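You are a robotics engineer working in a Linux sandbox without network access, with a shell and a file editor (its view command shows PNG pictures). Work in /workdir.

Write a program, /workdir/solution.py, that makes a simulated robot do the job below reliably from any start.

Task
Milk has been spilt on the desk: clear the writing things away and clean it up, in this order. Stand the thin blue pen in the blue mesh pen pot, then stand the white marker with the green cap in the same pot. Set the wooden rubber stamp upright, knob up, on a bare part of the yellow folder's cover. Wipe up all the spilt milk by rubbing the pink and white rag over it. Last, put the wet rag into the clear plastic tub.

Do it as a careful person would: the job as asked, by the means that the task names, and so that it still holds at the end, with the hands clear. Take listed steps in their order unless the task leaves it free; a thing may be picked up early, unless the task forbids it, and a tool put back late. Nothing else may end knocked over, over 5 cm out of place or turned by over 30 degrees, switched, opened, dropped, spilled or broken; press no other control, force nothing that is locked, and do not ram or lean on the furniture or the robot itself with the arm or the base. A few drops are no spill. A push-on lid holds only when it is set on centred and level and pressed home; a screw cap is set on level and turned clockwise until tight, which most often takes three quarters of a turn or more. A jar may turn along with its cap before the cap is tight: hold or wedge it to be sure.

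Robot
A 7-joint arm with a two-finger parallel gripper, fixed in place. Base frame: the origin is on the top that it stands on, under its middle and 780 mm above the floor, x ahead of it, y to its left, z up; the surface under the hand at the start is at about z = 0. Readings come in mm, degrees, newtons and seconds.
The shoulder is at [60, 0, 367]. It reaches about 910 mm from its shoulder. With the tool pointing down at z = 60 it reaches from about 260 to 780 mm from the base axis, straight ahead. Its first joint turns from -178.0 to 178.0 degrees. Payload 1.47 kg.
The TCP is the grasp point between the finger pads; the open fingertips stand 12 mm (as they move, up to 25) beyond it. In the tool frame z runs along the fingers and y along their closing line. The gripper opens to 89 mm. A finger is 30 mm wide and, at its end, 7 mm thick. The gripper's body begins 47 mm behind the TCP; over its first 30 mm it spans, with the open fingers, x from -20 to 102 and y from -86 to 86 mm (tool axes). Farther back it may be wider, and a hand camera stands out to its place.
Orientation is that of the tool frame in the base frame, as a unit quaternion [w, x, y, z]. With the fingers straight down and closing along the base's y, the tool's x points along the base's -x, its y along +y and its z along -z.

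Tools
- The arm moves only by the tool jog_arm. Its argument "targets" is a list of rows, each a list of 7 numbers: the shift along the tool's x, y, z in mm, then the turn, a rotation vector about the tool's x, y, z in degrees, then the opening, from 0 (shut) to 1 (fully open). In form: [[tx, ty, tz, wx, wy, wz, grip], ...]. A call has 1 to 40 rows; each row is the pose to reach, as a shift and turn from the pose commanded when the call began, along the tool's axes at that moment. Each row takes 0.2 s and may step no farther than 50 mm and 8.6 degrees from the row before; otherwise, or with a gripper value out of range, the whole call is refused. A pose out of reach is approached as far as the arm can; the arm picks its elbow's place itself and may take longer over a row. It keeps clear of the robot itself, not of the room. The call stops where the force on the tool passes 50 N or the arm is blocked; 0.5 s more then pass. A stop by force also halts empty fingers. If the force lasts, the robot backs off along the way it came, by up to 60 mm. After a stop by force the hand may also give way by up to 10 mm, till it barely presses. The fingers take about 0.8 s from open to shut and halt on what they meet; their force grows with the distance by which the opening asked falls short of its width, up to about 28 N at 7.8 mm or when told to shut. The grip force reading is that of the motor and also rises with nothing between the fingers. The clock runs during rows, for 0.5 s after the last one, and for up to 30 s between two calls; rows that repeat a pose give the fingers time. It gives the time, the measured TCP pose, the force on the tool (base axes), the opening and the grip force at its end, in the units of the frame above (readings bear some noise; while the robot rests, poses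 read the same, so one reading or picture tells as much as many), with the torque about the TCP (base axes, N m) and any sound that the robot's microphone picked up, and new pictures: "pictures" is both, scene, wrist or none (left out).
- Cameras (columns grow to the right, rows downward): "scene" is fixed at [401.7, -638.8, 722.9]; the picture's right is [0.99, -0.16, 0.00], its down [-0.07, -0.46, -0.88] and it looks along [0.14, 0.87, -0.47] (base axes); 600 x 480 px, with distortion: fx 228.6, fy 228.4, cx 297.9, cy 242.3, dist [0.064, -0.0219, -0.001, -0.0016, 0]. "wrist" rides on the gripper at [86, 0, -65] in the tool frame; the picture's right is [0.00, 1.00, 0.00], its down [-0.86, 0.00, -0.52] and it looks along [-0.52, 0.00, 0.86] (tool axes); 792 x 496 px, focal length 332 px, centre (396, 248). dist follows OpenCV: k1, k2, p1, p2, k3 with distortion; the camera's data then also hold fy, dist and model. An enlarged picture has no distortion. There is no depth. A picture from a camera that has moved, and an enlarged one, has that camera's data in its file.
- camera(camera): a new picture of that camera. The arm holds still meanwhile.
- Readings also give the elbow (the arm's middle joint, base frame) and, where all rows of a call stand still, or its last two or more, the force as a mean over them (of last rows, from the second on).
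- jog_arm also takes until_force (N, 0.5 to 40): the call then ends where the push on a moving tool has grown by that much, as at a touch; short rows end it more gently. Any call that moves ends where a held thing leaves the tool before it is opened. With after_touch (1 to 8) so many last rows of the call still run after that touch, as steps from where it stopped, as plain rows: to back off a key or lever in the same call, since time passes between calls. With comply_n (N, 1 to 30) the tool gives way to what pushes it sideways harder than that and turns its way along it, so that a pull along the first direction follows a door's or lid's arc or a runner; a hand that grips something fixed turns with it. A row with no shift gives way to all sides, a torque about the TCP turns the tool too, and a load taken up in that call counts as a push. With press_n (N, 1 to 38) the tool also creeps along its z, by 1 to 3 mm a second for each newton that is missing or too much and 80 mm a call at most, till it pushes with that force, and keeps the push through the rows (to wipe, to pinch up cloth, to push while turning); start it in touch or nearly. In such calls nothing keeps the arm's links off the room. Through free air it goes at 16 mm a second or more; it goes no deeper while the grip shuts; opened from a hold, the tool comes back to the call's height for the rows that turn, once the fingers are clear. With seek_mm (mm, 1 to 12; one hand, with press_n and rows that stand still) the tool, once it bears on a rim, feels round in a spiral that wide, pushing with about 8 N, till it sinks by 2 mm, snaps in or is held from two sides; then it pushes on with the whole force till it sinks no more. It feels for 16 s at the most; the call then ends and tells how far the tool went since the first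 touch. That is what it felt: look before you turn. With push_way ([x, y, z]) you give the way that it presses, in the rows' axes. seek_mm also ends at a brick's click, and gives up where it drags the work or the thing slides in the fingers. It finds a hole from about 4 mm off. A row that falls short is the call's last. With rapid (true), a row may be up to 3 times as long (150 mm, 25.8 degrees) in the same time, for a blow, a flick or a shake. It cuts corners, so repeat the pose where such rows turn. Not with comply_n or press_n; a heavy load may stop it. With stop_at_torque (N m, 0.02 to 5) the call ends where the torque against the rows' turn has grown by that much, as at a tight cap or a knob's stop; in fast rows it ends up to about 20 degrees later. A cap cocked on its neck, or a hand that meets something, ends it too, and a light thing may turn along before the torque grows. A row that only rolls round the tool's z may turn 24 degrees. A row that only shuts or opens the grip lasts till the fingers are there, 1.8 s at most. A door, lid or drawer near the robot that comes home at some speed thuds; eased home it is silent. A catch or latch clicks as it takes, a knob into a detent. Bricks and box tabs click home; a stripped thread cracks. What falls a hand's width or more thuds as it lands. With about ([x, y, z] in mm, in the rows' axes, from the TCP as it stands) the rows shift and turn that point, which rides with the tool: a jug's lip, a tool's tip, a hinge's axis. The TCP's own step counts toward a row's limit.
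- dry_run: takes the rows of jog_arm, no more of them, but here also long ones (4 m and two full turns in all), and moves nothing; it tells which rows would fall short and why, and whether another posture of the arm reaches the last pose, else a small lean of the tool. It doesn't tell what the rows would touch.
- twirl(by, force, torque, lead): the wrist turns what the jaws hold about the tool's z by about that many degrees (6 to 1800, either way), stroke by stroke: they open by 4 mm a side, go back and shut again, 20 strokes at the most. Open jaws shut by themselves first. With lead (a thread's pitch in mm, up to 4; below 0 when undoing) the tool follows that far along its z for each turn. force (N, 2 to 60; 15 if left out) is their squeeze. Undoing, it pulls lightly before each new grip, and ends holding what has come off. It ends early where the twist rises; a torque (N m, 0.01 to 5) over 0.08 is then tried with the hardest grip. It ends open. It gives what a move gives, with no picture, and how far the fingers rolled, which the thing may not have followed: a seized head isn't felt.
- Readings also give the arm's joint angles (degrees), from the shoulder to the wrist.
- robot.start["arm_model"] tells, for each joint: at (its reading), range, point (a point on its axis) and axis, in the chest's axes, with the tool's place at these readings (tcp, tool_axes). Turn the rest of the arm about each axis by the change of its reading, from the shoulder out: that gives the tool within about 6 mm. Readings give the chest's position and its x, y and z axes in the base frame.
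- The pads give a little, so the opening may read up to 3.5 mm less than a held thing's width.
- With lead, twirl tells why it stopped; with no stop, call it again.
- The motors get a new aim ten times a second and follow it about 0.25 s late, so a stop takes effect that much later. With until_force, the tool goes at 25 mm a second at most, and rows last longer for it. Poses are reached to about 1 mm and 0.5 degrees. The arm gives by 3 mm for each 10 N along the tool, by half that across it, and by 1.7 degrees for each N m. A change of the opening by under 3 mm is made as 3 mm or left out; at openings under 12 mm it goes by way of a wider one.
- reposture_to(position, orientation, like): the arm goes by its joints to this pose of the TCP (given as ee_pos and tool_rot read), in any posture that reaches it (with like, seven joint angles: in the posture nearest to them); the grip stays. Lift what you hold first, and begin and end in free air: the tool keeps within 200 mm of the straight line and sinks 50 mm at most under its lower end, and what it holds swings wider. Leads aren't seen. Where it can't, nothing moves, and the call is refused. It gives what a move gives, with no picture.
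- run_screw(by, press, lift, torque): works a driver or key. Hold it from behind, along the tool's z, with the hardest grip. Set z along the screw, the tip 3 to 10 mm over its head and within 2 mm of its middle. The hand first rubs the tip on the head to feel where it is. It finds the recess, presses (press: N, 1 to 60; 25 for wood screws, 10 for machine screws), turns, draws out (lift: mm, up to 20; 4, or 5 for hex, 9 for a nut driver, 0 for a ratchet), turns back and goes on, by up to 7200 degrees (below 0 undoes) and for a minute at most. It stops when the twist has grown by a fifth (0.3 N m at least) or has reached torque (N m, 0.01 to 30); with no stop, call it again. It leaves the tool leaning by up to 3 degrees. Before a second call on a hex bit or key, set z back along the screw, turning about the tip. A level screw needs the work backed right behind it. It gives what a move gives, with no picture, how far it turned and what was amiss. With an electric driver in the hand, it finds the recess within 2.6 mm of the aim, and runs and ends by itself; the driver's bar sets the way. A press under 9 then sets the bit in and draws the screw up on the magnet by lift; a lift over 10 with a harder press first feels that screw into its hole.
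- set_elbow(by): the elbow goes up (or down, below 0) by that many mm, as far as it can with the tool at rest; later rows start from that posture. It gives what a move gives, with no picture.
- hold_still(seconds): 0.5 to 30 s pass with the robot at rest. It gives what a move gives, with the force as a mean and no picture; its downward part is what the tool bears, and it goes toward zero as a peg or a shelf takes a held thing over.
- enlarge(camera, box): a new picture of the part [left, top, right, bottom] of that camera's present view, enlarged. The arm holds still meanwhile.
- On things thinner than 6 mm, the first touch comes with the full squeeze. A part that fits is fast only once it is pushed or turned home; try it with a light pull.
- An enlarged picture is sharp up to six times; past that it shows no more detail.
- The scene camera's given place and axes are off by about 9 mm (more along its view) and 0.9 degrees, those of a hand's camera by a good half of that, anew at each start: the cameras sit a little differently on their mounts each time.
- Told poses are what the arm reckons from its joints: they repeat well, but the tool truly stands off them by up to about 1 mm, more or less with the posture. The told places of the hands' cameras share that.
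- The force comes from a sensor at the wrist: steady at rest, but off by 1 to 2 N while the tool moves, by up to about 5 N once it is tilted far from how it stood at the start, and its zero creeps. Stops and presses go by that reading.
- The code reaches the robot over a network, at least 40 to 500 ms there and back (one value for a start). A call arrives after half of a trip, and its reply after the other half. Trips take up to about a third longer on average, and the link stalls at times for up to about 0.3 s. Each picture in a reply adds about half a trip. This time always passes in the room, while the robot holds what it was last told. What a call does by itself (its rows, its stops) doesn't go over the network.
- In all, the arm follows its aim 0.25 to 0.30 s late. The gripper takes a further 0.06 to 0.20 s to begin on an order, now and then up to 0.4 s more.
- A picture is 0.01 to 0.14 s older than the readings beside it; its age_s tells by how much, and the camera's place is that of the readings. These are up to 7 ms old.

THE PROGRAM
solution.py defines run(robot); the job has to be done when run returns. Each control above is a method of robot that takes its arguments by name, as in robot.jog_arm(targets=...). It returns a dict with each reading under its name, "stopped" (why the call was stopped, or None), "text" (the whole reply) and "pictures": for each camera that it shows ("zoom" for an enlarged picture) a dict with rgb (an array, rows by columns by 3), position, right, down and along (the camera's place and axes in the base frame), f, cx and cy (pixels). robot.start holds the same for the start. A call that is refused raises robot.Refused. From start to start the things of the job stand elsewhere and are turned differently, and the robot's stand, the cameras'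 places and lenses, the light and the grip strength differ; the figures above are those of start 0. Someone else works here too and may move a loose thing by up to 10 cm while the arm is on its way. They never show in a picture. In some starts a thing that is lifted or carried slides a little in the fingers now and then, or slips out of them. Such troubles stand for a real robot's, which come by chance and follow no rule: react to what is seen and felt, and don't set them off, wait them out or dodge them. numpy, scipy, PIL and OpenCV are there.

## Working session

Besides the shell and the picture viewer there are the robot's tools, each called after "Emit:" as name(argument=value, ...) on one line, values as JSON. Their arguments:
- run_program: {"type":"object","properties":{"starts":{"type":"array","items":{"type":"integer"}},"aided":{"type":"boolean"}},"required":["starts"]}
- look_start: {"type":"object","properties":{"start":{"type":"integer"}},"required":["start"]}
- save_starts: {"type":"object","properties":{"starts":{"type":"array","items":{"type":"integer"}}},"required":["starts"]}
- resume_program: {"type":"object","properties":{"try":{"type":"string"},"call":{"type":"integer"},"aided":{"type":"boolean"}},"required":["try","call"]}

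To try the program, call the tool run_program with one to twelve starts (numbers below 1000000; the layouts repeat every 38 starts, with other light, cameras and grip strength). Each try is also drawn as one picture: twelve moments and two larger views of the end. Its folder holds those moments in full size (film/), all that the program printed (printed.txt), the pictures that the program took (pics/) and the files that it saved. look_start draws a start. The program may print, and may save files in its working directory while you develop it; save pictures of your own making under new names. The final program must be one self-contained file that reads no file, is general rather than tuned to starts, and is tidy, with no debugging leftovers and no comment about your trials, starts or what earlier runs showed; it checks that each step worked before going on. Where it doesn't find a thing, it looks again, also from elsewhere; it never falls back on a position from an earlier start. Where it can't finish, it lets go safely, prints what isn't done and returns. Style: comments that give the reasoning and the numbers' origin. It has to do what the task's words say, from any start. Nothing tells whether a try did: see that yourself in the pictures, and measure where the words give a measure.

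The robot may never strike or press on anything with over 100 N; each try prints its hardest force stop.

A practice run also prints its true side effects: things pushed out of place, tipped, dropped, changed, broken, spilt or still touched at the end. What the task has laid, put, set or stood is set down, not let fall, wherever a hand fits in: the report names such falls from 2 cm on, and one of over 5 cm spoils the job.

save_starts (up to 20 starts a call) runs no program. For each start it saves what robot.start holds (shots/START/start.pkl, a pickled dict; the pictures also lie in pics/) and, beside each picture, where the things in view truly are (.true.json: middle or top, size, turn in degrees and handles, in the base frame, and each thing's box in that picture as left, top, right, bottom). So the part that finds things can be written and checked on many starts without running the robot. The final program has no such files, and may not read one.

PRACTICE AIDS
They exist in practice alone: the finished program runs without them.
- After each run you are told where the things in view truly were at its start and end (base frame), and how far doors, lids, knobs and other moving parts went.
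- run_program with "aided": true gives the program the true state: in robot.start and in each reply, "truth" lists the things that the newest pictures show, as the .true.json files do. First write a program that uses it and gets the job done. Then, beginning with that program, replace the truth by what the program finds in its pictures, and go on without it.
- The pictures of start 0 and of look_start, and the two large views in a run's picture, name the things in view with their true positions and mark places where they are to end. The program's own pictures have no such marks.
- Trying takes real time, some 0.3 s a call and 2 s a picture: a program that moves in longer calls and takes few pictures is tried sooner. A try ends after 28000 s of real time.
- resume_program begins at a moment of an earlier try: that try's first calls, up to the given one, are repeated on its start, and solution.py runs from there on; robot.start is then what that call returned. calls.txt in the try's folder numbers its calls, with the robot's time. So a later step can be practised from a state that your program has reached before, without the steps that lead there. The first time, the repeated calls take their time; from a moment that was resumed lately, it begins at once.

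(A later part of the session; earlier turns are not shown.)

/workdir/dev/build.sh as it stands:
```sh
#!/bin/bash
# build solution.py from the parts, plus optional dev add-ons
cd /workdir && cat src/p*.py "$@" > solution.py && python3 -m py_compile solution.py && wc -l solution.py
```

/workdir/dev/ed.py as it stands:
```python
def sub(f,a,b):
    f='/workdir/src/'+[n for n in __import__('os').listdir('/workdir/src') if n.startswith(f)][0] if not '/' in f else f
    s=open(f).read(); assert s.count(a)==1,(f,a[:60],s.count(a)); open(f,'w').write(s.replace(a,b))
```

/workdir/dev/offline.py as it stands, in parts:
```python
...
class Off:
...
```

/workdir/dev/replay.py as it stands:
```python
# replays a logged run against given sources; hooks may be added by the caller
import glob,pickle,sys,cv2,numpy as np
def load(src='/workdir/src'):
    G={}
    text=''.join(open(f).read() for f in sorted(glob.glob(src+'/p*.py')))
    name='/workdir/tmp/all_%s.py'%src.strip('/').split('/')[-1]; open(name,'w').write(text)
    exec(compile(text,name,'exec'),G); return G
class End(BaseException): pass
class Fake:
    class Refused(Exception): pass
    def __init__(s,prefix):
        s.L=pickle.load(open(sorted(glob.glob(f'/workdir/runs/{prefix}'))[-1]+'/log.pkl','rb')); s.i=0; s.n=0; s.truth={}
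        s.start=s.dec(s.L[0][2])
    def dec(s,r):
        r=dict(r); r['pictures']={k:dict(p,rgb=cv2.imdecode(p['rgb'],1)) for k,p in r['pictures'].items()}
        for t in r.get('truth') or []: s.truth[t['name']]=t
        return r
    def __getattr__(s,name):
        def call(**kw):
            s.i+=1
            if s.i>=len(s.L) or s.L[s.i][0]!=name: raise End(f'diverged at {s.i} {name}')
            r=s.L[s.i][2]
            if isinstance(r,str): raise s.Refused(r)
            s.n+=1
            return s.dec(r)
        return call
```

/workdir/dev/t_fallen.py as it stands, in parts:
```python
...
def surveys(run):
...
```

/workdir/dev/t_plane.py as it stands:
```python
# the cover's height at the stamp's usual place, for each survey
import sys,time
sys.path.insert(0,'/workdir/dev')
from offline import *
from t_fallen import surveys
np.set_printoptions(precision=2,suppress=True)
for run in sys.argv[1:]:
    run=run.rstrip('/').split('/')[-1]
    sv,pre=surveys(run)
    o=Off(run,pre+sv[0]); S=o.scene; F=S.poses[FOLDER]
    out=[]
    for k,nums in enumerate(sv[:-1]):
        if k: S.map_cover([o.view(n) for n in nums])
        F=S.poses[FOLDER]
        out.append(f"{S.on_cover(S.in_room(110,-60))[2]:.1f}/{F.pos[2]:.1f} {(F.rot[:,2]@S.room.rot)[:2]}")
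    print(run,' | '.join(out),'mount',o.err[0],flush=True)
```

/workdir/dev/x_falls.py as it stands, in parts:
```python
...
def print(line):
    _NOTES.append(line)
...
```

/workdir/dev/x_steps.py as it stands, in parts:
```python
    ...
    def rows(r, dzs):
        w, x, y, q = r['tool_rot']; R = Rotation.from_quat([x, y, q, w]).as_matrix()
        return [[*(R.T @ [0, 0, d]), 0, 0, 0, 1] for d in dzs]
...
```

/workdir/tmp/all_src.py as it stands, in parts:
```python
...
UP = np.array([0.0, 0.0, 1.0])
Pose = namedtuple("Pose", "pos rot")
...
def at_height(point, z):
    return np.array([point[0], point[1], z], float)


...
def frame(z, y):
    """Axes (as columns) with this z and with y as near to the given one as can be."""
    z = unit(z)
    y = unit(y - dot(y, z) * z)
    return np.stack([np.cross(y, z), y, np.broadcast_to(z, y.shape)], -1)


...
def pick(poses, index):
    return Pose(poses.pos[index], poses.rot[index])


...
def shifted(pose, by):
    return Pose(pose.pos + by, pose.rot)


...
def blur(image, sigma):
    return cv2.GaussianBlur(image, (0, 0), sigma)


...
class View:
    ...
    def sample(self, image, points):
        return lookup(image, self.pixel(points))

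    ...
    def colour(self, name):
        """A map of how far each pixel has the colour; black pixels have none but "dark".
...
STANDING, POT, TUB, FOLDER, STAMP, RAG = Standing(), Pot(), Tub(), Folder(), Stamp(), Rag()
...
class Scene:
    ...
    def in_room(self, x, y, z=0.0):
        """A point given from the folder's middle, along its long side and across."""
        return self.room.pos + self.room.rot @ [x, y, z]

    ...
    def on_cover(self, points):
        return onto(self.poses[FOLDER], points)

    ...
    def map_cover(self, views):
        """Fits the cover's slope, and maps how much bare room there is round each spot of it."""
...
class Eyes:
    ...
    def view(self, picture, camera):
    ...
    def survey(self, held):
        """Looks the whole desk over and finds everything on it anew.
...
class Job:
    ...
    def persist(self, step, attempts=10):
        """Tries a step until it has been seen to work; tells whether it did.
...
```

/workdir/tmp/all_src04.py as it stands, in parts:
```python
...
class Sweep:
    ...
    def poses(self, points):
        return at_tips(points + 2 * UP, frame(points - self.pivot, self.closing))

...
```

```bash
cd /workdir; cat > dev/t_plane2.py <<'EOF'
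import sys,time
sys.path.insert(0,'/workdir/dev')
from offline import *
from t_fallen import surveys
np.set_printoptions(precision=2,suppress=True)
tiles=[]
for run in sys.argv[1:]:
    sv,pre=surveys(run)
    o=Off(run,pre+sv[0]); S=o.scene
    out=[]
    for k in range(3):
        F=S.poses[FOLDER]
        out.append(f"{S.on_cover(S.in_room(110,-60))[2]:.1f}/{F.pos[2]:.1f} {(F.rot[:,2]@S.room.rot)[:2]}")
        S.map_cover(S.survey)
    print(run,' | '.join(out),flush=True)
    true=Pose(at_height(F.pos,28),frame(S.room.rot@[0,-0.1,1],F.rot[:,1]))
    x,y=np.meshgrid(np.arange(-200,200,1.6),np.arange(150,-150,-1.6))
    pts=true.pos+np.stack([x,y,0*x],-1)@true.rot.T
    row=[]
    for v in S.survey[:5]:
        im=v.sample(v.rgb,pts).astype(float); c=v.sample(v.clear,pts); yl=v.sample(v.colour('yellow'),pts)
        im=im*(0.4+0.6*c[...,None]); im[(yl>.3)&(yl<.7)]=(255,0,0); row.append(im.astype(np.uint8))
    tiles.append(np.hstack(row))
cv2.imwrite('/workdir/tmp/a.png',np.vstack(tiles)[...,::-1])
EOF
python dev/t_plane2.py 055_start5086 055_start5087 055_start5091 055_start5083
```

```text
055_start5086 13.4/20.8 [ 0.01 -0.11] | 14.3/21.9 [ 0.01 -0.11] | 15.0/22.5 [ 0.01 -0.11]
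055_start5087 14.9/19.7 [ 0.03 -0.02] | 14.7/22.3 [ 0.02 -0.07] | 15.5/23.1 [ 0.02 -0.08]
055_start5091 12.9/19.2 [-0.   -0.12] | 13.8/20.4 [ 0.   -0.12] | 14.7/21.4 [ 0.01 -0.11]
055_start5083 20.8/24.8 [-0.01 -0.09] | 20.9/25.9 [-0.   -0.09] | 21.3/26.4 [-0.   -0.09]
```

View /workdir/tmp/a.png

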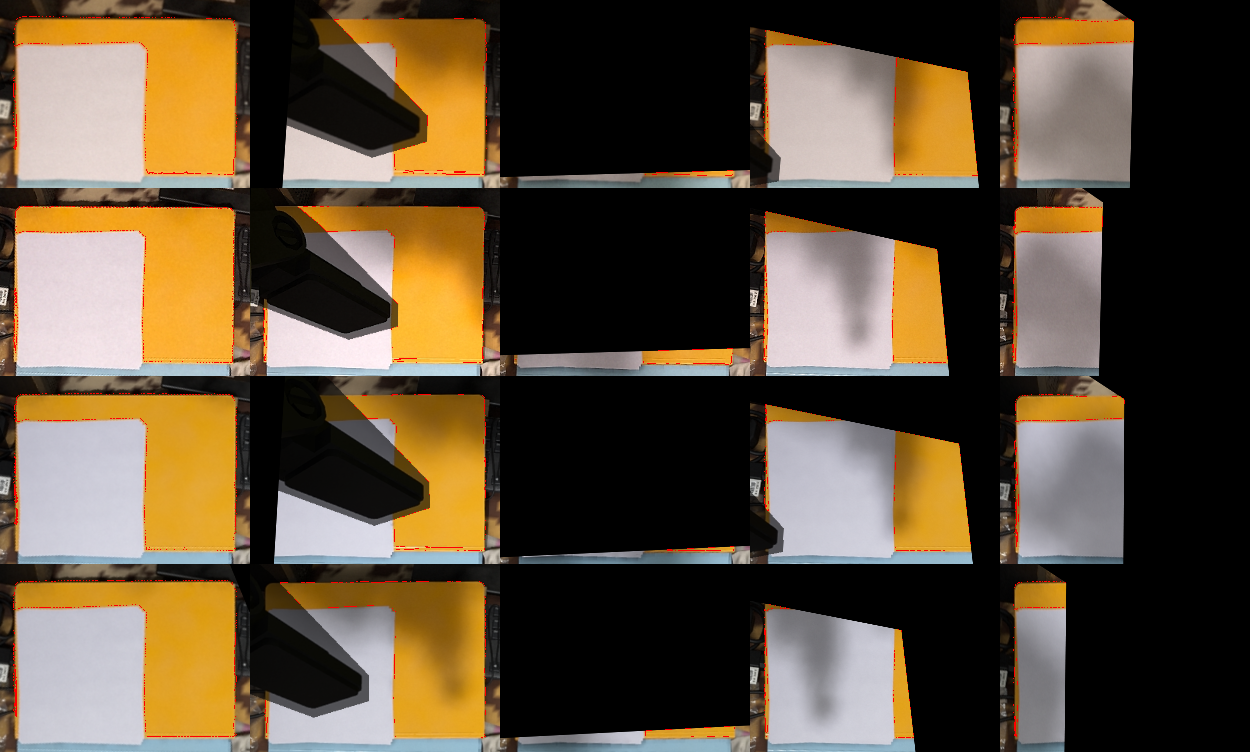

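```bash
cd /workdir && python - <<'EOF'
import sys
sys.path.insert(0,'/workdir/dev')
from ed import sub
sub('p5','''    seen = np.array([view.sample(blur(view.clear, 4), points) > 0.99 for view in views])
''','''    # A point counts in the views that show it at any of the heights that may be tried.
    heights = points + np.outer([-25, 0, 25], UP)[:, None]
    seen = np.array([view.sample(blur(view.clear, 4), heights).min(0) > 0.99 for view in views])
''')
EOF
(python dev/t_plane.py runs/055_* runs/051_*[1-5] > tmp/s1.txt 2>&1 & python dev/t_plane.py runs/052_*[^7] runs/051_*[6-90] > tmp/s2.txt 2>&1 & wait); cat tmp/s1.txt tmp/s2.txt | sed 's/mount.*//' | cut -c1-100
```

```text
055_start5082 21.3/27.6 [ 0.01 -0.1 ] | 20.4/27.0 [ 0.   -0.11] 
055_start5083 20.4/26.3 [ 0.01 -0.09] 
055_start5084 20.0/25.8 [ 0.   -0.09] 
055_start5085 22.0/27.7 [ 0.01 -0.09] | 20.2/26.4 [ 0.01 -0.09] 
055_start5086 19.2/25.6 [ 0.  -0.1] 
055_start5087 23.4/28.5 [-0.01 -0.1 ] 
055_start5088 20.0/26.1 [ 0.01 -0.1 ] 
055_start5089 20.4/26.0 [ 0.  -0.1] | 19.5/25.7 [ 0.   -0.11] | 19.6/25.8 [ 0.   -0.11] | 19.2/25.3 
055_start5090 19.9/26.7 [ 0.   -0.09] 
055_start5091 22.4/26.4 [-0.01 -0.11] 
051_start5062 25.6/29.6 [-0.02 -0.1 ] | 26.2/30.2 [-0.01 -0.1 ] 
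051_start5063 21.8/27.2 [ 0.01 -0.09] 
051_start5064 22.5/27.7 [-0.01 -0.11] 
051_start5065 22.6/26.7 [-0.01 -0.09] 
051_start5071 19.0/26.9 [ 0.   -0.12] | 19.7/26.4 [-0.  -0.1] | 20.2/26.9 [-0.  -0.1] 
052_start5072 20.9/26.4 [ 0.01 -0.1 ] 
052_start5073 18.7/25.9 [ 0.01 -0.1 ] 
052_start5074 22.6/27.0 [ 0.  -0.1] | 23.7/28.2 [ 0.  -0.1] 
052_start5075 23.2/27.4 [-0.01 -0.1 ] 
052_start5076 21.1/26.8 [ 0.   -0.09] 
052_start5078 19.1/26.0 [ 0.01 -0.1 ] | 21.3/27.4 [ 0.   -0.09] 
052_start5079 23.8/28.2 [ 0.01 -0.1 ] | 24.4/28.0 [ 0.  -0.1] | 25.2/28.7 [ 0.  -0.1] | 23.4/27.8 [ 
052_start5080 20.5/26.0 [ 0.   -0.09] 
052_start5081 22.6/27.6 [-0.  -0.1] 
051_start5066 22.7/27.4 [-0.01 -0.1 ] 
051_start5067 22.0/26.7 [-0.  -0.1] 
051_start5068 23.3/28.0 [-0.01 -0.09] 
051_start5069 20.4/26.4 [ 0.01 -0.09] 
051_start5070 21.5/27.2 [ 0.  -0.1] 
```

```bash
cd /workdir && grep -n -A4 "^def shifted\|^def joined\|^def pick" src/p1* && python - <<'EOF'
import sys
sys.path.insert(0,'/workdir/dev')
from ed import sub
sub('p2','''        half millimetres, each ending in rows that stand still.
        """''','''        half millimetres, each ending in rows that stand still. From rest, the joints would lag
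        and then jump by over 1 mm, so each step takes a run-up from 2 mm higher.
        """''')
sub('p2','''            step = self.rows(self.pose, pick(shifted(self.pose, -0.5 * UP), None))
            self.reply = self.robot.jog_arm(targets=4 * step)
''','''            run_up, step = (self.rows(self.pose, pick(shifted(self.pose, z * UP), None))
                            for z in (2, -0.5))
            self.reply = self.robot.jog_arm(targets=run_up + 5 * step)
''')
EOF
cat > dev/x_key.py <<'EOF'


# ---- development add-on: the stamp alone ----
def _staged(robot):
    job = Job(robot)
    print('The steps:', job.persist(job.set_stamp))
_run = _staged
EOF
dev/build.sh dev/x_log.py dev/x_key.py
```

```text
94:def pick(poses, index):
95-    return Pose(poses.pos[index], poses.rot[index])
96-
97-
98:def joined(arrays):
99-    return Pose(*map(np.concatenate, zip(*arrays)))
100-
101-
102:def shifted(pose, by):
103-    return Pose(pose.pos + by, pose.rot)
104-
105-
106-def compose(a, b):
2663 solution.py
```

Emit:
run_program(starts=[5082,5083,5085,5086,5073,5076], aided=true)

```text
start 5082: the program ran to its end; ended at 136 s after 92 calls; force stops 0; side effects: none; picture: runs/058_start5082/film.png
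truly, at the start (base frame, mm): pen middle [569.0, 435.0, 5.0], turned -153.0 degrees; pen pot middle [405.0, 432.0, 49.0], turned -59.0 degrees; marker pen middle [262.0, 453.0, 9.0], turned -143.0 degrees; rubber stamp middle [163.0, 158.0, 39.0], turned 51.0 degrees; yellow folder middle [129.0, 653.0, 25.0], turned 51.0 degrees; pink rag middle [423.0, 732.0, 8.0], its own corners [[434.0, 628.0, 1.0], [486.0, 748.0, 1.0], [421.0, 840.0, 5.0], [313.0, 733.0, 1.0]], 46% lying open; clear tub middle [281.0, 270.0, 30.0], turned -10.0 degrees
truly, at the end (base frame, mm): pen middle [569.0, 435.0, 5.0], turned -153.0 degrees; pen pot middle [405.0, 432.0, 49.0], turned -59.0 degrees; marker pen middle [262.0, 453.0, 9.0], turned -143.0 degrees; rubber stamp middle [248.0, 689.0, 61.0], turned -128.0 degrees; yellow folder middle [129.0, 653.0, 25.0], turned 51.0 degrees; pink rag middle [423.0, 732.0, 8.0], its own corners [[434.0, 628.0, 1.0], [486.0, 748.0, 1.0], [421.0, 840.0, 5.0], [313.0, 733.0, 1.0]], 46% lying open; clear tub middle [281.0, 270.0, 30.0], turned -10.0 degrees; right ctrl key middle [236.0, 781.0, 16.0], slid to 0.0 (shut 0.0, open 3.0); lower blue folder cover middle [169.0, 627.0, 16.0], turned to -0.0 degrees (shut 0.0, open 178.0); lower blue folder middle [169.0, 626.0, 14.0], turned 49.0 degrees; upper blue folder cover middle [153.0, 632.0, 21.0], turned to -0.0 degrees (shut 0.0, open 178.0); keyboard cord middle [206.0, 755.0, 9.0]; left key middle [257.0, 801.0, 16.0], slid to -0.0 (shut 0.0, open 3.0); upper blue folder middle [154.0, 632.0, 19.0], turned 49.0 degrees; right shift key middle [215.0, 786.0, 16.0], slid to -0.0 (shut 0.0, open 3.0); down key middle [270.0, 815.0, 16.0], slid to -0.0 (shut 0.0, open 3.0)
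truly, parts that move: computer power button slides from 0 (shut) to 2 (open) mm: -0 at the start, -0 to -0 on the way, -0 at the end; lower blue folder cover turns from 0 (shut) to 178 (open) degrees: -0 at the start, -0 to -0 on the way, -0 at the end; upper blue folder cover turns from 0 (shut) to 178 (open) degrees: -0 at the start, -0 to -0 on the way, -0 at the end; yellow folder cover turns from 0 (shut) to 178 (open) degrees: -0 at the start, -0 to -0 on the way, -0 at the end; left key slides from 0 (shut) to 3 (open) mm: -0 at the start, -0 to -0 on the way, -0 at the end; down key slides from 0 (shut) to 3 (open) mm: -0 at the start, -0 to -0 on the way, -0 at the end; right ctrl key slides from 0 (shut) to 3 (open) mm: -0 at the start, -0 to -0 on the way, 0 at the end; right shift key slides from 0 (shut) to 3 (open) mm: -0 at the start, -0 to -0 on the way, -0 at the end
Trying again: the pen is no longer where it was
The steps: True

start 5083: the program ran to its end; ended at 108 s after 74 calls; force stops 0; side effects: none; picture: runs/058_start5083/film.png
truly, at the start (base frame, mm): pen middle [715.0, -95.0, 5.0], turned 0.0 degrees; pen pot middle [605.0, -65.0, 49.0], turned 0.0 degrees; marker pen middle [706.0, 46.0, 9.0], turned 100.0 degrees; rubber stamp middle [397.0, 77.0, 39.0], turned 169.0 degrees; yellow folder middle [603.0, 370.0, 25.0], turned 6.0 degrees; pink rag middle [867.0, 219.0, 8.0], its own corners [[801.0, 137.0, 1.0], [923.0, 185.0, 1.0], [942.0, 296.0, 5.0], [790.0, 297.0, 1.0]], 46% lying open; clear tub middle [268.0, 13.0, 30.0], turned -93.0 degrees
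truly, at the end (base frame, mm): pen middle [715.0, -95.0, 5.0], turned 0.0 degrees; pen pot middle [605.0, -65.0, 49.0], turned 0.0 degrees; marker pen middle [706.0, 46.0, 9.0], turned 100.0 degrees; rubber stamp middle [698.0, 311.0, 61.0], turned 147.0 degrees; yellow folder middle [603.0, 370.0, 25.0], turned 6.0 degrees; pink rag middle [867.0, 219.0, 8.0], its own corners [[801.0, 137.0, 1.0], [923.0, 185.0, 1.0], [942.0, 296.0, 5.0], [790.0, 297.0, 1.0]], 46% lying open; clear tub middle [268.0, 13.0, 30.0], turned -93.0 degrees; lower blue folder cover middle [612.0, 324.0, 16.0], turned to -0.0 degrees (shut 0.0, open 178.0); upper blue folder cover middle [605.0, 339.0, 21.0], turned to -0.0 degrees (shut 0.0, open 178.0); lower blue folder middle [613.0, 323.0, 14.0], turned 4.0 degrees; upper blue folder middle [605.0, 338.0, 19.0], turned 4.0 degrees; top paper sheet middle [535.0, 339.0, 26.0], its own corners [[449.0, 224.0, 14.0], [644.0, 244.0, 16.0], [622.0, 454.0, 37.0], [427.0, 433.0, 35.0]], 100% lying open; bottom paper sheet middle [537.0, 338.0, 25.0], its own corners [[446.0, 226.0, 14.0], [642.0, 239.0, 15.0], [628.0, 450.0, 36.0], [432.0, 436.0, 35.0]], 100% lying open; middle paper sheet middle [535.0, 340.0, 26.0], its own corners [[452.0, 222.0, 14.0], [646.0, 248.0, 17.0], [617.0, 458.0, 37.0], [423.0, 431.0, 35.0]], 100% lying open; yellow folder cover middle [603.0, 371.0, 27.0], turned to -0.0 degrees (shut 0.0, open 178.0); video lead middle [496.0, 307.0, 4.0]
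truly, parts that move: computer power button slides from 0 (shut) to 2 (open) mm: -0 at the start, -0 to -0 on the way, -0 at the end; lower blue folder cover turns from 0 (shut) to 178 (open) degrees: -0 at the start, -0 to -0 on the way, -0 at the end; upper blue folder cover turns from 0 (shut) to 178 (open) degrees: -0 at the start, -0 to -0 on the way, -0 at the end; yellow folder cover turns from 0 (shut) to 178 (open) degrees: -0 at the start, -0 to -0 on the way, -0 at the end; left key slides from 0 (shut) to 3 (open) mm: -0 at the start, -0 to -0 on the way, -0 at the end; down key slides from 0 (shut) to 3 (open) mm: -0 at the start, -0 to -0 on the way, -0 at the end; right monitor screen turns from 0 (shut) to 16 (open) degrees: -0 at the start, -0 to -0 on the way, -0 at the end; right ctrl key slides from 0 (shut) to 3 (open) mm: 0 at the start, 0 to 0 on the way, 0 at the end
The steps: True

start 5085: the program ran to its end; ended at 169 s after 100 calls; force stops 0; side effects: none; picture: runs/058_start5085/film.png
truly, at the start (base frame, mm): pen middle [441.0, -549.0, 5.0], turned 118.0 degrees; pen pot middle [284.0, -420.0, 49.0], turned -118.0 degrees; marker pen middle [462.0, -384.0, 9.0], turned 70.0 degrees; rubber stamp middle [185.0, -145.0, 39.0], turned -166.0 degrees; yellow folder middle [653.0, -129.0, 25.0], turned -39.0 degrees; pink rag middle [732.0, -422.0, 8.0], its own corners [[628.0, -434.0, 1.0], [748.0, -486.0, 1.0], [840.0, -421.0, 5.0], [733.0, -313.0, 1.0]], 46% lying open; clear tub middle [352.0, -271.0, 30.0], turned -125.0 degrees; near lead plug middle [372.0, -6.0, 20.0], turned 80.0 degrees; near power lead middle [341.0, -7.0, 6.0]; crumpled plastic bag middle [359.0, -11.0, 4.0], its own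 corners [[225.0, 0.0, 7.0], [365.0, -126.0, 0.0], [492.0, -26.0, 1.0], [350.0, 114.0, 0.0]], 80% lying open; small bubble wrap scrap middle [367.0, 78.0, 18.0], its own corners [[319.0, 51.0, 10.0], [391.0, 27.0, 29.0], [415.0, 105.0, 7.0], [341.0, 127.0, 3.0]], 95% lying open; near lead connector middle [379.0, 52.0, 9.0], turned -129.0 degrees; near video lead plug middle [464.0, 13.0, 8.0], turned -143.0 degrees; computer case middle [579.0, 191.0, 145.0], turned -50.0 degrees; far lead connector middle [495.0, -2.0, 9.0], turned -137.0 degrees; video lead middle [533.0, -98.0, 4.0]
truly, at the end (base frame, mm): pen middle [441.0, -549.0, 5.0], turned 118.0 degrees; pen pot middle [284.0, -420.0, 49.0], turned -118.0 degrees; marker pen middle [462.0, -384.0, 9.0], turned 70.0 degrees; rubber stamp middle [694.0, -254.0, 61.0], turned -76.0 degrees; yellow folder middle [653.0, -129.0, 25.0], turned -39.0 degrees; pink rag middle [732.0, -422.0, 8.0], its own corners [[628.0, -434.0, 1.0], [748.0, -486.0, 1.0], [840.0, -421.0, 5.0], [733.0, -312.0, 1.0]], 46% lying open; clear tub middle [352.0, -271.0, 30.0], turned -125.0 degrees; lower blue folder cover middle [627.0, -168.0, 16.0], turned to -0.0 degrees (shut 0.0, open 178.0); upper blue folder cover middle [633.0, -153.0, 21.0], turned to -0.0 degrees (shut 0.0, open 178.0); lower blue folder middle [626.0, -169.0, 14.0], turned -41.0 degrees; upper blue folder middle [632.0, -153.0, 19.0], turned -41.0 degrees; yellow folder cover middle [653.0, -128.0, 27.0], turned to -0.0 degrees (shut 0.0, open 178.0); bottom paper sheet middle [583.0, -105.0, 25.0], its own corners [[440.0, -120.0, 14.0], [588.0, -249.0, 15.0], [726.0, -90.0, 36.0], [579.0, 39.0, 35.0]], 100% lying open; top paper sheet middle [583.0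, -104.0, 26.0], its own corners [[440.0, -124.0, 14.0], [593.0, -247.0, 16.0], [725.0, -83.0, 37.0], [573.0, 40.0, 36.0]], 100% lying open; middle paper sheet middle [583.0, -102.0, 26.0], its own corners [[441.0, -127.0, 14.0], [597.0, -246.0, 17.0], [725.0, -77.0, 37.0], [569.0, 41.0, 35.0]], 100% lying open; video lead middle [533.0, -98.0, 4.0]
truly, parts that move: computer power button slides from 0 (shut) to 2 (open) mm: -0 at the start, -0 to -0 on the way, -0 at the end; lower blue folder cover turns from 0 (shut) to 178 (open) degrees: -0 at the start, -0 to -0 on the way, -0 at the end; upper blue folder cover turns from 0 (shut) to 178 (open) degrees: -0 at the start, -0 to -0 on the way, -0 at the end; yellow folder cover turns from 0 (shut) to 178 (open) degrees: -0 at the start, -0 to -0 on the way, -0 at the end; up key slides from 0 (shut) to 3 (open) mm: -0 at the start, -0 to -0 on the way, -0 at the end; right key slides from 0 (shut) to 3 (open) mm: -0 at the start, -0 to -0 on the way, -0 at the end; left key slides from 0 (shut) to 3 (open) mm: -0 at the start, -0 to -0 on the way, -0 at the end; down key slides from 0 (shut) to 3 (open) mm: -0 at the start, -0 to -0 on the way, -0 at the end
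Trying again: the pen is no longer where it was
The steps: True

start 5086: the program ran to its end; ended at 96 s after 67 calls; force stops 0; side effects: none; picture: runs/058_start5086/film.png
truly, at the start (base frame, mm): pen middle [720.0, -67.0, 5.0], turned 145.0 degrees; pen pot middle [553.0, 7.0, 49.0], turned 159.0 degrees; marker pen middle [555.0, 95.0, 9.0], turned 0.0 degrees; rubber stamp middle [292.0, -84.0, 39.0], turned 85.0 degrees; yellow folder middle [503.0, 370.0, 25.0], turned 6.0 degrees; pink rag middle [767.0, 219.0, 8.0], its own corners [[701.0, 137.0, 1.0], [823.0, 185.0, 1.0], [842.0, 296.0, 5.0], [690.0, 297.0, 1.0]], 46% lying open; clear tub middle [355.0, 42.0, 30.0], turned -71.0 degrees
truly, at the end (base frame, mm): pen middle [720.0, -67.0, 5.0], turned 145.0 degrees; pen pot middle [553.0, 7.0, 49.0], turned 159.0 degrees; marker pen middle [555.0, 95.0, 9.0], turned 0.0 degrees; rubber stamp middle [606.0, 308.0, 61.0], turned -33.0 degrees; yellow folder middle [503.0, 370.0, 25.0], turned 6.0 degrees; pink rag middle [767.0, 219.0, 8.0], its own corners [[701.0, 137.0, 1.0], [823.0, 185.0, 1.0], [842.0, 296.0, 5.0], [690.0, 297.0, 1.0]], 46% lying open; clear tub middle [355.0, 42.0, 30.0], turned -71.0 degrees; lower blue folder cover middle [512.0, 324.0, 16.0], turned to -0.0 degrees (shut 0.0, open 178.0); upper blue folder cover middle [505.0, 339.0, 21.0], turned to -0.0 degrees (shut 0.0, open 178.0); lower blue folder middle [513.0, 323.0, 14.0], turned 4.0 degrees; upper blue folder middle [506.0, 338.0, 19.0], turned 4.0 degrees; top paper sheet middle [435.0, 339.0, 26.0], its own corners [[349.0, 224.0, 14.0], [544.0, 244.0, 16.0], [522.0, 454.0, 37.0], [327.0, 433.0, 36.0]], 100% lying open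; bottom paper sheet middle [437.0, 338.0, 25.0], its own corners [[346.0, 226.0, 14.0], [542.0, 239.0, 15.0], [528.0, 450.0, 36.0], [332.0, 436.0, 35.0]], 100% lying open; middle paper sheet middle [435.0, 340.0, 26.0], its own corners [[352.0, 222.0, 14.0], [546.0, 248.0, 17.0], [517.0, 458.0, 37.0], [323.0, 431.0, 35.0]], 100% lying open; yellow folder cover middle [503.0, 371.0, 27.0], turned to -0.0 degrees (shut 0.0, open 178.0); video lead middle [396.0, 307.0, 4.0]
truly, parts that move: computer power button slides from 0 (shut) to 2 (open) mm: -0 at the start, -0 to -0 on the way, -0 at the end; lower blue folder cover turns from 0 (shut) to 178 (open) degrees: -0 at the start, -0 to -0 on the way, -0 at the end; upper blue folder cover turns from 0 (shut) to 178 (open) degrees: -0 at the start, -0 to -0 on the way, -0 at the end; left key slides from 0 (shut) to 3 (open) mm: -0 at the start, -0 to -0 on the way, -0 at the end; down key slides from 0 (shut) to 3 (open) mm: -0 at the start, -0 to -0 on the way, -0 at the end; yellow folder cover turns from 0 (shut) to 178 (open) degrees: -0 at the start, -0 to -0 on the way, -0 at the end; right key slides from 0 (shut) to 3 (open) mm: -0 at the start, -0 to -0 on the way, -0 at the end; right ctrl key slides from 0 (shut) to 3 (open) mm: -0 at the start, -0 to -0 on the way, 0 at the end
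The steps: True

start 5073: the program ran to its end; ended at 116 s after 73 calls; force stops 0; side effects: none; picture: runs/058_start5073/film.png
truly, at the start (base frame, mm): pen middle [502.0, -589.0, 5.0], turned -40.0 degrees; pen pot middle [226.0, -353.0, 49.0], turned 49.0 degrees; marker pen middle [533.0, -378.0, 9.0], turned 133.0 degrees; rubber stamp middle [155.0, -184.0, 39.0], turned -118.0 degrees; yellow folder middle [653.0, -129.0, 25.0], turned -39.0 degrees; pink rag middle [732.0, -422.0, 8.0], its own corners [[628.0, -434.0, 1.0], [748.0, -486.0, 1.0], [840.0, -421.0, 5.0], [733.0, -313.0, 1.0]], 46% lying open; clear tub middle [359.0, -385.0, 30.0], turned -41.0 degrees
truly, at the end (base frame, mm): pen middle [502.0, -589.0, 5.0], turned -40.0 degrees; pen pot middle [226.0, -353.0, 49.0], turned 49.0 degrees; marker pen middle [533.0, -378.0, 9.0], turned 133.0 degrees; rubber stamp middle [704.0, -255.0, 62.0], turned 3.0 degrees; yellow folder middle [653.0, -129.0, 25.0], turned -39.0 degrees; pink rag middle [732.0, -422.0, 8.0], its own corners [[628.0, -434.0, 1.0], [748.0, -486.0, 1.0], [840.0, -421.0, 5.0], [734.0, -312.0, 1.0]], 46% lying open; clear tub middle [359.0, -385.0, 30.0], turned -41.0 degrees; right monitor screen middle [875.0, -98.0, 193.0], turned to -0.0 degrees (shut 0.0, open 16.0); right ctrl key middle [781.0, -236.0, 16.0], slid to 0.1 (shut 0.0, open 3.0); keyboard cord middle [755.0, -206.0, 9.0]; upper blue folder cover middle [632.0, -153.0, 21.0], turned to -0.0 degrees (shut 0.0, open 178.0); lower blue folder cover middle [627.0, -168.0, 16.0], turned to -0.0 degrees (shut 0.0, open 178.0); yellow folder cover middle [653.0, -129.0, 27.0], turned to -0.0 degrees (shut 0.0, open 178.0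); right shift key middle [786.0, -214.0, 16.0], slid to -0.0 (shut 0.0, open 3.0); upper blue folder middle [632.0, -154.0, 19.0], turned -41.0 degrees; lower blue folder middle [626.0, -169.0, 14.0], turned -41.0 degrees
truly, parts that move: computer power button slides from 0 (shut) to 2 (open) mm: -0 at the start, -0 to -0 on the way, -0 at the end; lower blue folder cover turns from 0 (shut) to 178 (open) degrees: -0 at the start, -0 to -0 on the way, -0 at the end; upper blue folder cover turns from 0 (shut) to 178 (open) degrees: -0 at the start, -0 to -0 on the way, -0 at the end; yellow folder cover turns from 0 (shut) to 178 (open) degrees: -0 at the start, -0 to -0 on the way, -0 at the end; right ctrl key slides from 0 (shut) to 3 (open) mm: -0 at the start, -0 to 0.8 on the way, 0.1 at the end; left key slides from 0 (shut) to 3 (open) mm: -0 at the start, -0 to -0 on the way, -0 at the end; down key slides from 0 (shut) to 3 (open) mm: -0 at the start, -0 to -0 on the way, -0 at the end; right shift key slides from 0 (shut) to 3 (open) mm: -0 at the start, -0 to -0 on the way, -0 at the end
The steps: True

start 5076: the program ran to its end; ended at 110 s after 81 calls; force stops 0; side effects: none; picture: runs/058_start5076/film.png
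truly, at the start (base frame, mm): pen middle [735.0, -91.0, 5.0], turned 162.0 degrees; pen pot middle [474.0, -77.0, 49.0], turned -7.0 degrees; marker pen middle [629.0, 85.0, 9.0], turned -47.0 degrees; rubber stamp middle [364.0, -41.0, 39.0], turned 101.0 degrees; yellow folder middle [553.0, 370.0, 25.0], turned 6.0 degrees; pink rag middle [817.0, 219.0, 8.0], its own corners [[751.0, 137.0, 1.0], [873.0, 185.0, 1.0], [892.0, 296.0, 5.0], [740.0, 297.0, 1.0]], 46% lying open; clear tub middle [470.0, 87.0, 30.0], turned -74.0 degrees; computer case middle [275.0, 544.0, 145.0], turned -5.0 degrees; top paper sheet middle [485.0, 339.0, 26.0], its own corners [[399.0, 224.0, 14.0], [594.0, 244.0, 16.0], [572.0, 454.0, 37.0], [377.0, 433.0, 35.0]], 100% lying open; middle paper sheet middle [485.0, 340.0, 26.0], its own corners [[402.0, 222.0, 14.0], [596.0, 248.0, 17.0], [567.0, 458.0, 37.0], [373.0, 431.0, 35.0]], 100% lying open; bottom paper sheet middle [487.0, 338.0, 25.0], its own corners [[396.0, 226.0, 14.0], [592.0, 239.0, 15.0], [578.0, 450.0, 36.0], [382.0, 436.0, 35.0]], 100% lying open; far lead connector middle [351.0, 349.0, 9.0], turned -92.0 degrees; video lead middle [446.0, 307.0, 4.0]; yellow folder cover middle [553.0, 371.0, 27.0], turned to -0.0 degrees (shut 0.0, open 178.0); near video lead plug middle [319.0, 337.0, 8.0], turned -98.0 degrees; upper blue folder cover middle [555.0, 339.0, 21.0], turned to -0.0 degrees (shut 0.0, open 178.0)
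truly, at the end (base frame, mm): pen middle [735.0, -91.0, 5.0], turned 162.0 degrees; pen pot middle [474.0, -77.0, 49.0], turned -7.0 degrees; marker pen middle [629.0, 85.0, 9.0], turned -47.0 degrees; rubber stamp middle [650.0, 304.0, 61.0], turned -13.0 degrees; yellow folder middle [553.0, 370.0, 25.0], turned 6.0 degrees; pink rag middle [817.0, 219.0, 8.0], its own corners [[751.0, 137.0, 1.0], [873.0, 185.0, 1.0], [892.0, 296.0, 5.0], [740.0, 297.0, 1.0]], 46% lying open; clear tub middle [470.0, 87.0, 30.0], turned -74.0 degrees; upper blue folder cover middle [555.0, 339.0, 21.0], turned to -0.0 degrees (shut 0.0, open 178.0); lower blue folder cover middle [562.0, 324.0, 16.0], turned to -0.0 degrees (shut 0.0, open 178.0); upper blue folder middle [556.0, 338.0, 19.0], turned 4.0 degrees; yellow folder cover middle [553.0, 371.0, 27.0], turned to -0.0 degrees (shut 0.0, open 178.0); lower blue folder middle [563.0, 323.0, 14.0], turned 4.0 degrees; top paper sheet middle [485.0, 339.0, 26.0], its own corners [[399.0, 224.0, 14.0], [594.0, 244.0, 16.0], [572.0, 454.0, 37.0], [377.0, 433.0, 35.0]], 100% lying open; bottom paper sheet middle [487.0, 338.0, 25.0], its own corners [[396.0, 226.0, 14.0], [592.0, 239.0, 15.0], [578.0, 450.0, 36.0], [382.0, 436.0, 35.0]], 100% lying open; middle paper sheet middle [484.0, 340.0, 26.0], its own corners [[402.0, 222.0, 14.0], [596.0, 248.0, 17.0], [567.0, 457.0, 37.0], [373.0, 431.0, 35.0]], 100% lying open; keyboard cord middle [680.0, 388.0, 9.0]
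truly, parts that move: yellow folder cover turns from 0 (shut) to 178 (open) degrees: -0 at the start, -0 to -0 on the way, -0 at the end; upper blue folder cover turns from 0 (shut) to 178 (open) degrees: -0 at the start, -0 to -0 on the way, -0 at the end; right monitor screen turns from 0 (shut) to 16 (open) degrees: -0 at the start, -0 to -0 on the way, -0 at the end; computer power button slides from 0 (shut) to 2 (open) mm: -0 at the start, -0 to -0 on the way, -0 at the end; lower blue folder cover turns from 0 (shut) to 178 (open) degrees: -0 at the start, -0 to -0 on the way, -0 at the end; left key slides from 0 (shut) to 3 (open) mm: -0 at the start, -0 to -0 on the way, -0 at the end; down key slides from 0 (shut) to 3 (open) mm: -0 at the start, -0 to -0 on the way, -0 at the end; right ctrl key slides from 0 (shut) to 3 (open) mm: 0 at the start, 0 to 0 on the way, 0 at the end
Trying again: the pen is no longer where it was
The steps: True
```

```bash
cd /workdir && cp bak/solution_v8.py solution.py; python - <<'EOF'
import glob,re
for f in sorted(glob.glob('runs/058_*/log.txt')):
    L=[l for l in open(f) if 'jog_arm 6  ' in l]
    zs=[]
    for l in L:
        m=re.findall(r'\[([^\]]*)\]',l); zs.append((float(m[0].split()[2]),float(m[1].split()[2])))
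    zs=zs[:-1]
    print(f[9:18],len(zs),'steps',[round(a[0]-b[0],1) for a,b in zip(zs[-9:],zs[-8:])],'force',[z[1] for z in zs[-8:]])
EOF
```

```text
start5073 18 steps [0.4, 0.4, 0.6, 0.3, 0.8, 0.0, 0.2, 0.6] force [-0.2, -0.1, -0.2, -0.4, -0.4, -0.2, 0.1, 0.5]
start5076 6 steps [0.0, 0.0, 0.0, 0.0, 0.0, 0.0] force [0.5, 0.1, 0.3, 0.2, 0.2, 0.7]
start5082 15 steps [0.6, 0.0, 0.5, 1.3, 0.4, 0.1, 1.0, 0.1] force [-0.8, -0.5, -0.7, -0.6, -0.7, -0.7, -0.5, -0.3]
start5083 18 steps [0.2, 0.4, 0.1, 1.3, 0.3, 0.7, 0.1, 1.0] force [-0.3, -0.5, -0.6, -0.7, -0.5, -0.4, -0.4, 0.1]
start5085 23 steps [1.4, -0.2, 1.3, 0.3, 0.1, 1.1, 0.2, 0.2] force [-0.2, -0.2, -0.1, -0.1, -0.2, -0.3, -0.4, 0.4]
start5086 11 steps [0.4, 0.9, 0.1, 0.7, 0.3, 0.3, 1.1, 0.5] force [-0.2, -0.6, -0.6, -0.6, -0.3, -0.5, -0.9, -0.2]
```

```bash
cd /workdir && md5sum solution.py bak/solution_v8.py && ls bak && ls runs | tail -5 && diff -r src bak/src15
```

```text
4a719e5870e4d7ab9abfd211f3245582  solution.py
4a719e5870e4d7ab9abfd211f3245582  bak/solution_v8.py
solution_v1.py
solution_v2.py
solution_v3.py
solution_v4.py
solution_v5.py
solution_v6.py
solution_v7.py
solution_v8.py
src01
src02
src03
src04
src05
src06
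src07
src08
src09
src10
src11
src12
src13
src14
src15
058_start5076
058_start5082
058_start5083
058_start5085
058_start5086
diff -r src/p2_arm.py bak/src15/p2_arm.py
109,110c109
<         half millimetres, each ending in rows that stand still. From rest, the joints would lag
<         and then jump by over 1 mm, so each step takes a run-up from 2 mm higher.
---
>         half millimetres, each ending in rows that stand still.
116,118c115,116
<             run_up, step = (self.rows(self.pose, pick(shifted(self.pose, z * UP), None))
<                             for z in (2, -0.5))
<             self.reply = self.robot.jog_arm(targets=run_up + 5 * step)
---
>             step = self.rows(self.pose, pick(shifted(self.pose, -0.5 * UP), None))
>             self.reply = self.robot.jog_arm(targets=4 * step)
diff -r src/p5_scene.py bak/src15/p5_scene.py
37,39c37
<     # A point counts in the views that show it at any of the heights that may be tried.
<     heights = points + np.outer([-25, 0, 25], UP)[:, None]
<     seen = np.array([view.sample(blur(view.clear, 4), heights).min(0) > 0.99 for view in views])
---
>     seen = np.array([view.sample(blur(view.clear, 4), points) > 0.99 for view in views])
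```

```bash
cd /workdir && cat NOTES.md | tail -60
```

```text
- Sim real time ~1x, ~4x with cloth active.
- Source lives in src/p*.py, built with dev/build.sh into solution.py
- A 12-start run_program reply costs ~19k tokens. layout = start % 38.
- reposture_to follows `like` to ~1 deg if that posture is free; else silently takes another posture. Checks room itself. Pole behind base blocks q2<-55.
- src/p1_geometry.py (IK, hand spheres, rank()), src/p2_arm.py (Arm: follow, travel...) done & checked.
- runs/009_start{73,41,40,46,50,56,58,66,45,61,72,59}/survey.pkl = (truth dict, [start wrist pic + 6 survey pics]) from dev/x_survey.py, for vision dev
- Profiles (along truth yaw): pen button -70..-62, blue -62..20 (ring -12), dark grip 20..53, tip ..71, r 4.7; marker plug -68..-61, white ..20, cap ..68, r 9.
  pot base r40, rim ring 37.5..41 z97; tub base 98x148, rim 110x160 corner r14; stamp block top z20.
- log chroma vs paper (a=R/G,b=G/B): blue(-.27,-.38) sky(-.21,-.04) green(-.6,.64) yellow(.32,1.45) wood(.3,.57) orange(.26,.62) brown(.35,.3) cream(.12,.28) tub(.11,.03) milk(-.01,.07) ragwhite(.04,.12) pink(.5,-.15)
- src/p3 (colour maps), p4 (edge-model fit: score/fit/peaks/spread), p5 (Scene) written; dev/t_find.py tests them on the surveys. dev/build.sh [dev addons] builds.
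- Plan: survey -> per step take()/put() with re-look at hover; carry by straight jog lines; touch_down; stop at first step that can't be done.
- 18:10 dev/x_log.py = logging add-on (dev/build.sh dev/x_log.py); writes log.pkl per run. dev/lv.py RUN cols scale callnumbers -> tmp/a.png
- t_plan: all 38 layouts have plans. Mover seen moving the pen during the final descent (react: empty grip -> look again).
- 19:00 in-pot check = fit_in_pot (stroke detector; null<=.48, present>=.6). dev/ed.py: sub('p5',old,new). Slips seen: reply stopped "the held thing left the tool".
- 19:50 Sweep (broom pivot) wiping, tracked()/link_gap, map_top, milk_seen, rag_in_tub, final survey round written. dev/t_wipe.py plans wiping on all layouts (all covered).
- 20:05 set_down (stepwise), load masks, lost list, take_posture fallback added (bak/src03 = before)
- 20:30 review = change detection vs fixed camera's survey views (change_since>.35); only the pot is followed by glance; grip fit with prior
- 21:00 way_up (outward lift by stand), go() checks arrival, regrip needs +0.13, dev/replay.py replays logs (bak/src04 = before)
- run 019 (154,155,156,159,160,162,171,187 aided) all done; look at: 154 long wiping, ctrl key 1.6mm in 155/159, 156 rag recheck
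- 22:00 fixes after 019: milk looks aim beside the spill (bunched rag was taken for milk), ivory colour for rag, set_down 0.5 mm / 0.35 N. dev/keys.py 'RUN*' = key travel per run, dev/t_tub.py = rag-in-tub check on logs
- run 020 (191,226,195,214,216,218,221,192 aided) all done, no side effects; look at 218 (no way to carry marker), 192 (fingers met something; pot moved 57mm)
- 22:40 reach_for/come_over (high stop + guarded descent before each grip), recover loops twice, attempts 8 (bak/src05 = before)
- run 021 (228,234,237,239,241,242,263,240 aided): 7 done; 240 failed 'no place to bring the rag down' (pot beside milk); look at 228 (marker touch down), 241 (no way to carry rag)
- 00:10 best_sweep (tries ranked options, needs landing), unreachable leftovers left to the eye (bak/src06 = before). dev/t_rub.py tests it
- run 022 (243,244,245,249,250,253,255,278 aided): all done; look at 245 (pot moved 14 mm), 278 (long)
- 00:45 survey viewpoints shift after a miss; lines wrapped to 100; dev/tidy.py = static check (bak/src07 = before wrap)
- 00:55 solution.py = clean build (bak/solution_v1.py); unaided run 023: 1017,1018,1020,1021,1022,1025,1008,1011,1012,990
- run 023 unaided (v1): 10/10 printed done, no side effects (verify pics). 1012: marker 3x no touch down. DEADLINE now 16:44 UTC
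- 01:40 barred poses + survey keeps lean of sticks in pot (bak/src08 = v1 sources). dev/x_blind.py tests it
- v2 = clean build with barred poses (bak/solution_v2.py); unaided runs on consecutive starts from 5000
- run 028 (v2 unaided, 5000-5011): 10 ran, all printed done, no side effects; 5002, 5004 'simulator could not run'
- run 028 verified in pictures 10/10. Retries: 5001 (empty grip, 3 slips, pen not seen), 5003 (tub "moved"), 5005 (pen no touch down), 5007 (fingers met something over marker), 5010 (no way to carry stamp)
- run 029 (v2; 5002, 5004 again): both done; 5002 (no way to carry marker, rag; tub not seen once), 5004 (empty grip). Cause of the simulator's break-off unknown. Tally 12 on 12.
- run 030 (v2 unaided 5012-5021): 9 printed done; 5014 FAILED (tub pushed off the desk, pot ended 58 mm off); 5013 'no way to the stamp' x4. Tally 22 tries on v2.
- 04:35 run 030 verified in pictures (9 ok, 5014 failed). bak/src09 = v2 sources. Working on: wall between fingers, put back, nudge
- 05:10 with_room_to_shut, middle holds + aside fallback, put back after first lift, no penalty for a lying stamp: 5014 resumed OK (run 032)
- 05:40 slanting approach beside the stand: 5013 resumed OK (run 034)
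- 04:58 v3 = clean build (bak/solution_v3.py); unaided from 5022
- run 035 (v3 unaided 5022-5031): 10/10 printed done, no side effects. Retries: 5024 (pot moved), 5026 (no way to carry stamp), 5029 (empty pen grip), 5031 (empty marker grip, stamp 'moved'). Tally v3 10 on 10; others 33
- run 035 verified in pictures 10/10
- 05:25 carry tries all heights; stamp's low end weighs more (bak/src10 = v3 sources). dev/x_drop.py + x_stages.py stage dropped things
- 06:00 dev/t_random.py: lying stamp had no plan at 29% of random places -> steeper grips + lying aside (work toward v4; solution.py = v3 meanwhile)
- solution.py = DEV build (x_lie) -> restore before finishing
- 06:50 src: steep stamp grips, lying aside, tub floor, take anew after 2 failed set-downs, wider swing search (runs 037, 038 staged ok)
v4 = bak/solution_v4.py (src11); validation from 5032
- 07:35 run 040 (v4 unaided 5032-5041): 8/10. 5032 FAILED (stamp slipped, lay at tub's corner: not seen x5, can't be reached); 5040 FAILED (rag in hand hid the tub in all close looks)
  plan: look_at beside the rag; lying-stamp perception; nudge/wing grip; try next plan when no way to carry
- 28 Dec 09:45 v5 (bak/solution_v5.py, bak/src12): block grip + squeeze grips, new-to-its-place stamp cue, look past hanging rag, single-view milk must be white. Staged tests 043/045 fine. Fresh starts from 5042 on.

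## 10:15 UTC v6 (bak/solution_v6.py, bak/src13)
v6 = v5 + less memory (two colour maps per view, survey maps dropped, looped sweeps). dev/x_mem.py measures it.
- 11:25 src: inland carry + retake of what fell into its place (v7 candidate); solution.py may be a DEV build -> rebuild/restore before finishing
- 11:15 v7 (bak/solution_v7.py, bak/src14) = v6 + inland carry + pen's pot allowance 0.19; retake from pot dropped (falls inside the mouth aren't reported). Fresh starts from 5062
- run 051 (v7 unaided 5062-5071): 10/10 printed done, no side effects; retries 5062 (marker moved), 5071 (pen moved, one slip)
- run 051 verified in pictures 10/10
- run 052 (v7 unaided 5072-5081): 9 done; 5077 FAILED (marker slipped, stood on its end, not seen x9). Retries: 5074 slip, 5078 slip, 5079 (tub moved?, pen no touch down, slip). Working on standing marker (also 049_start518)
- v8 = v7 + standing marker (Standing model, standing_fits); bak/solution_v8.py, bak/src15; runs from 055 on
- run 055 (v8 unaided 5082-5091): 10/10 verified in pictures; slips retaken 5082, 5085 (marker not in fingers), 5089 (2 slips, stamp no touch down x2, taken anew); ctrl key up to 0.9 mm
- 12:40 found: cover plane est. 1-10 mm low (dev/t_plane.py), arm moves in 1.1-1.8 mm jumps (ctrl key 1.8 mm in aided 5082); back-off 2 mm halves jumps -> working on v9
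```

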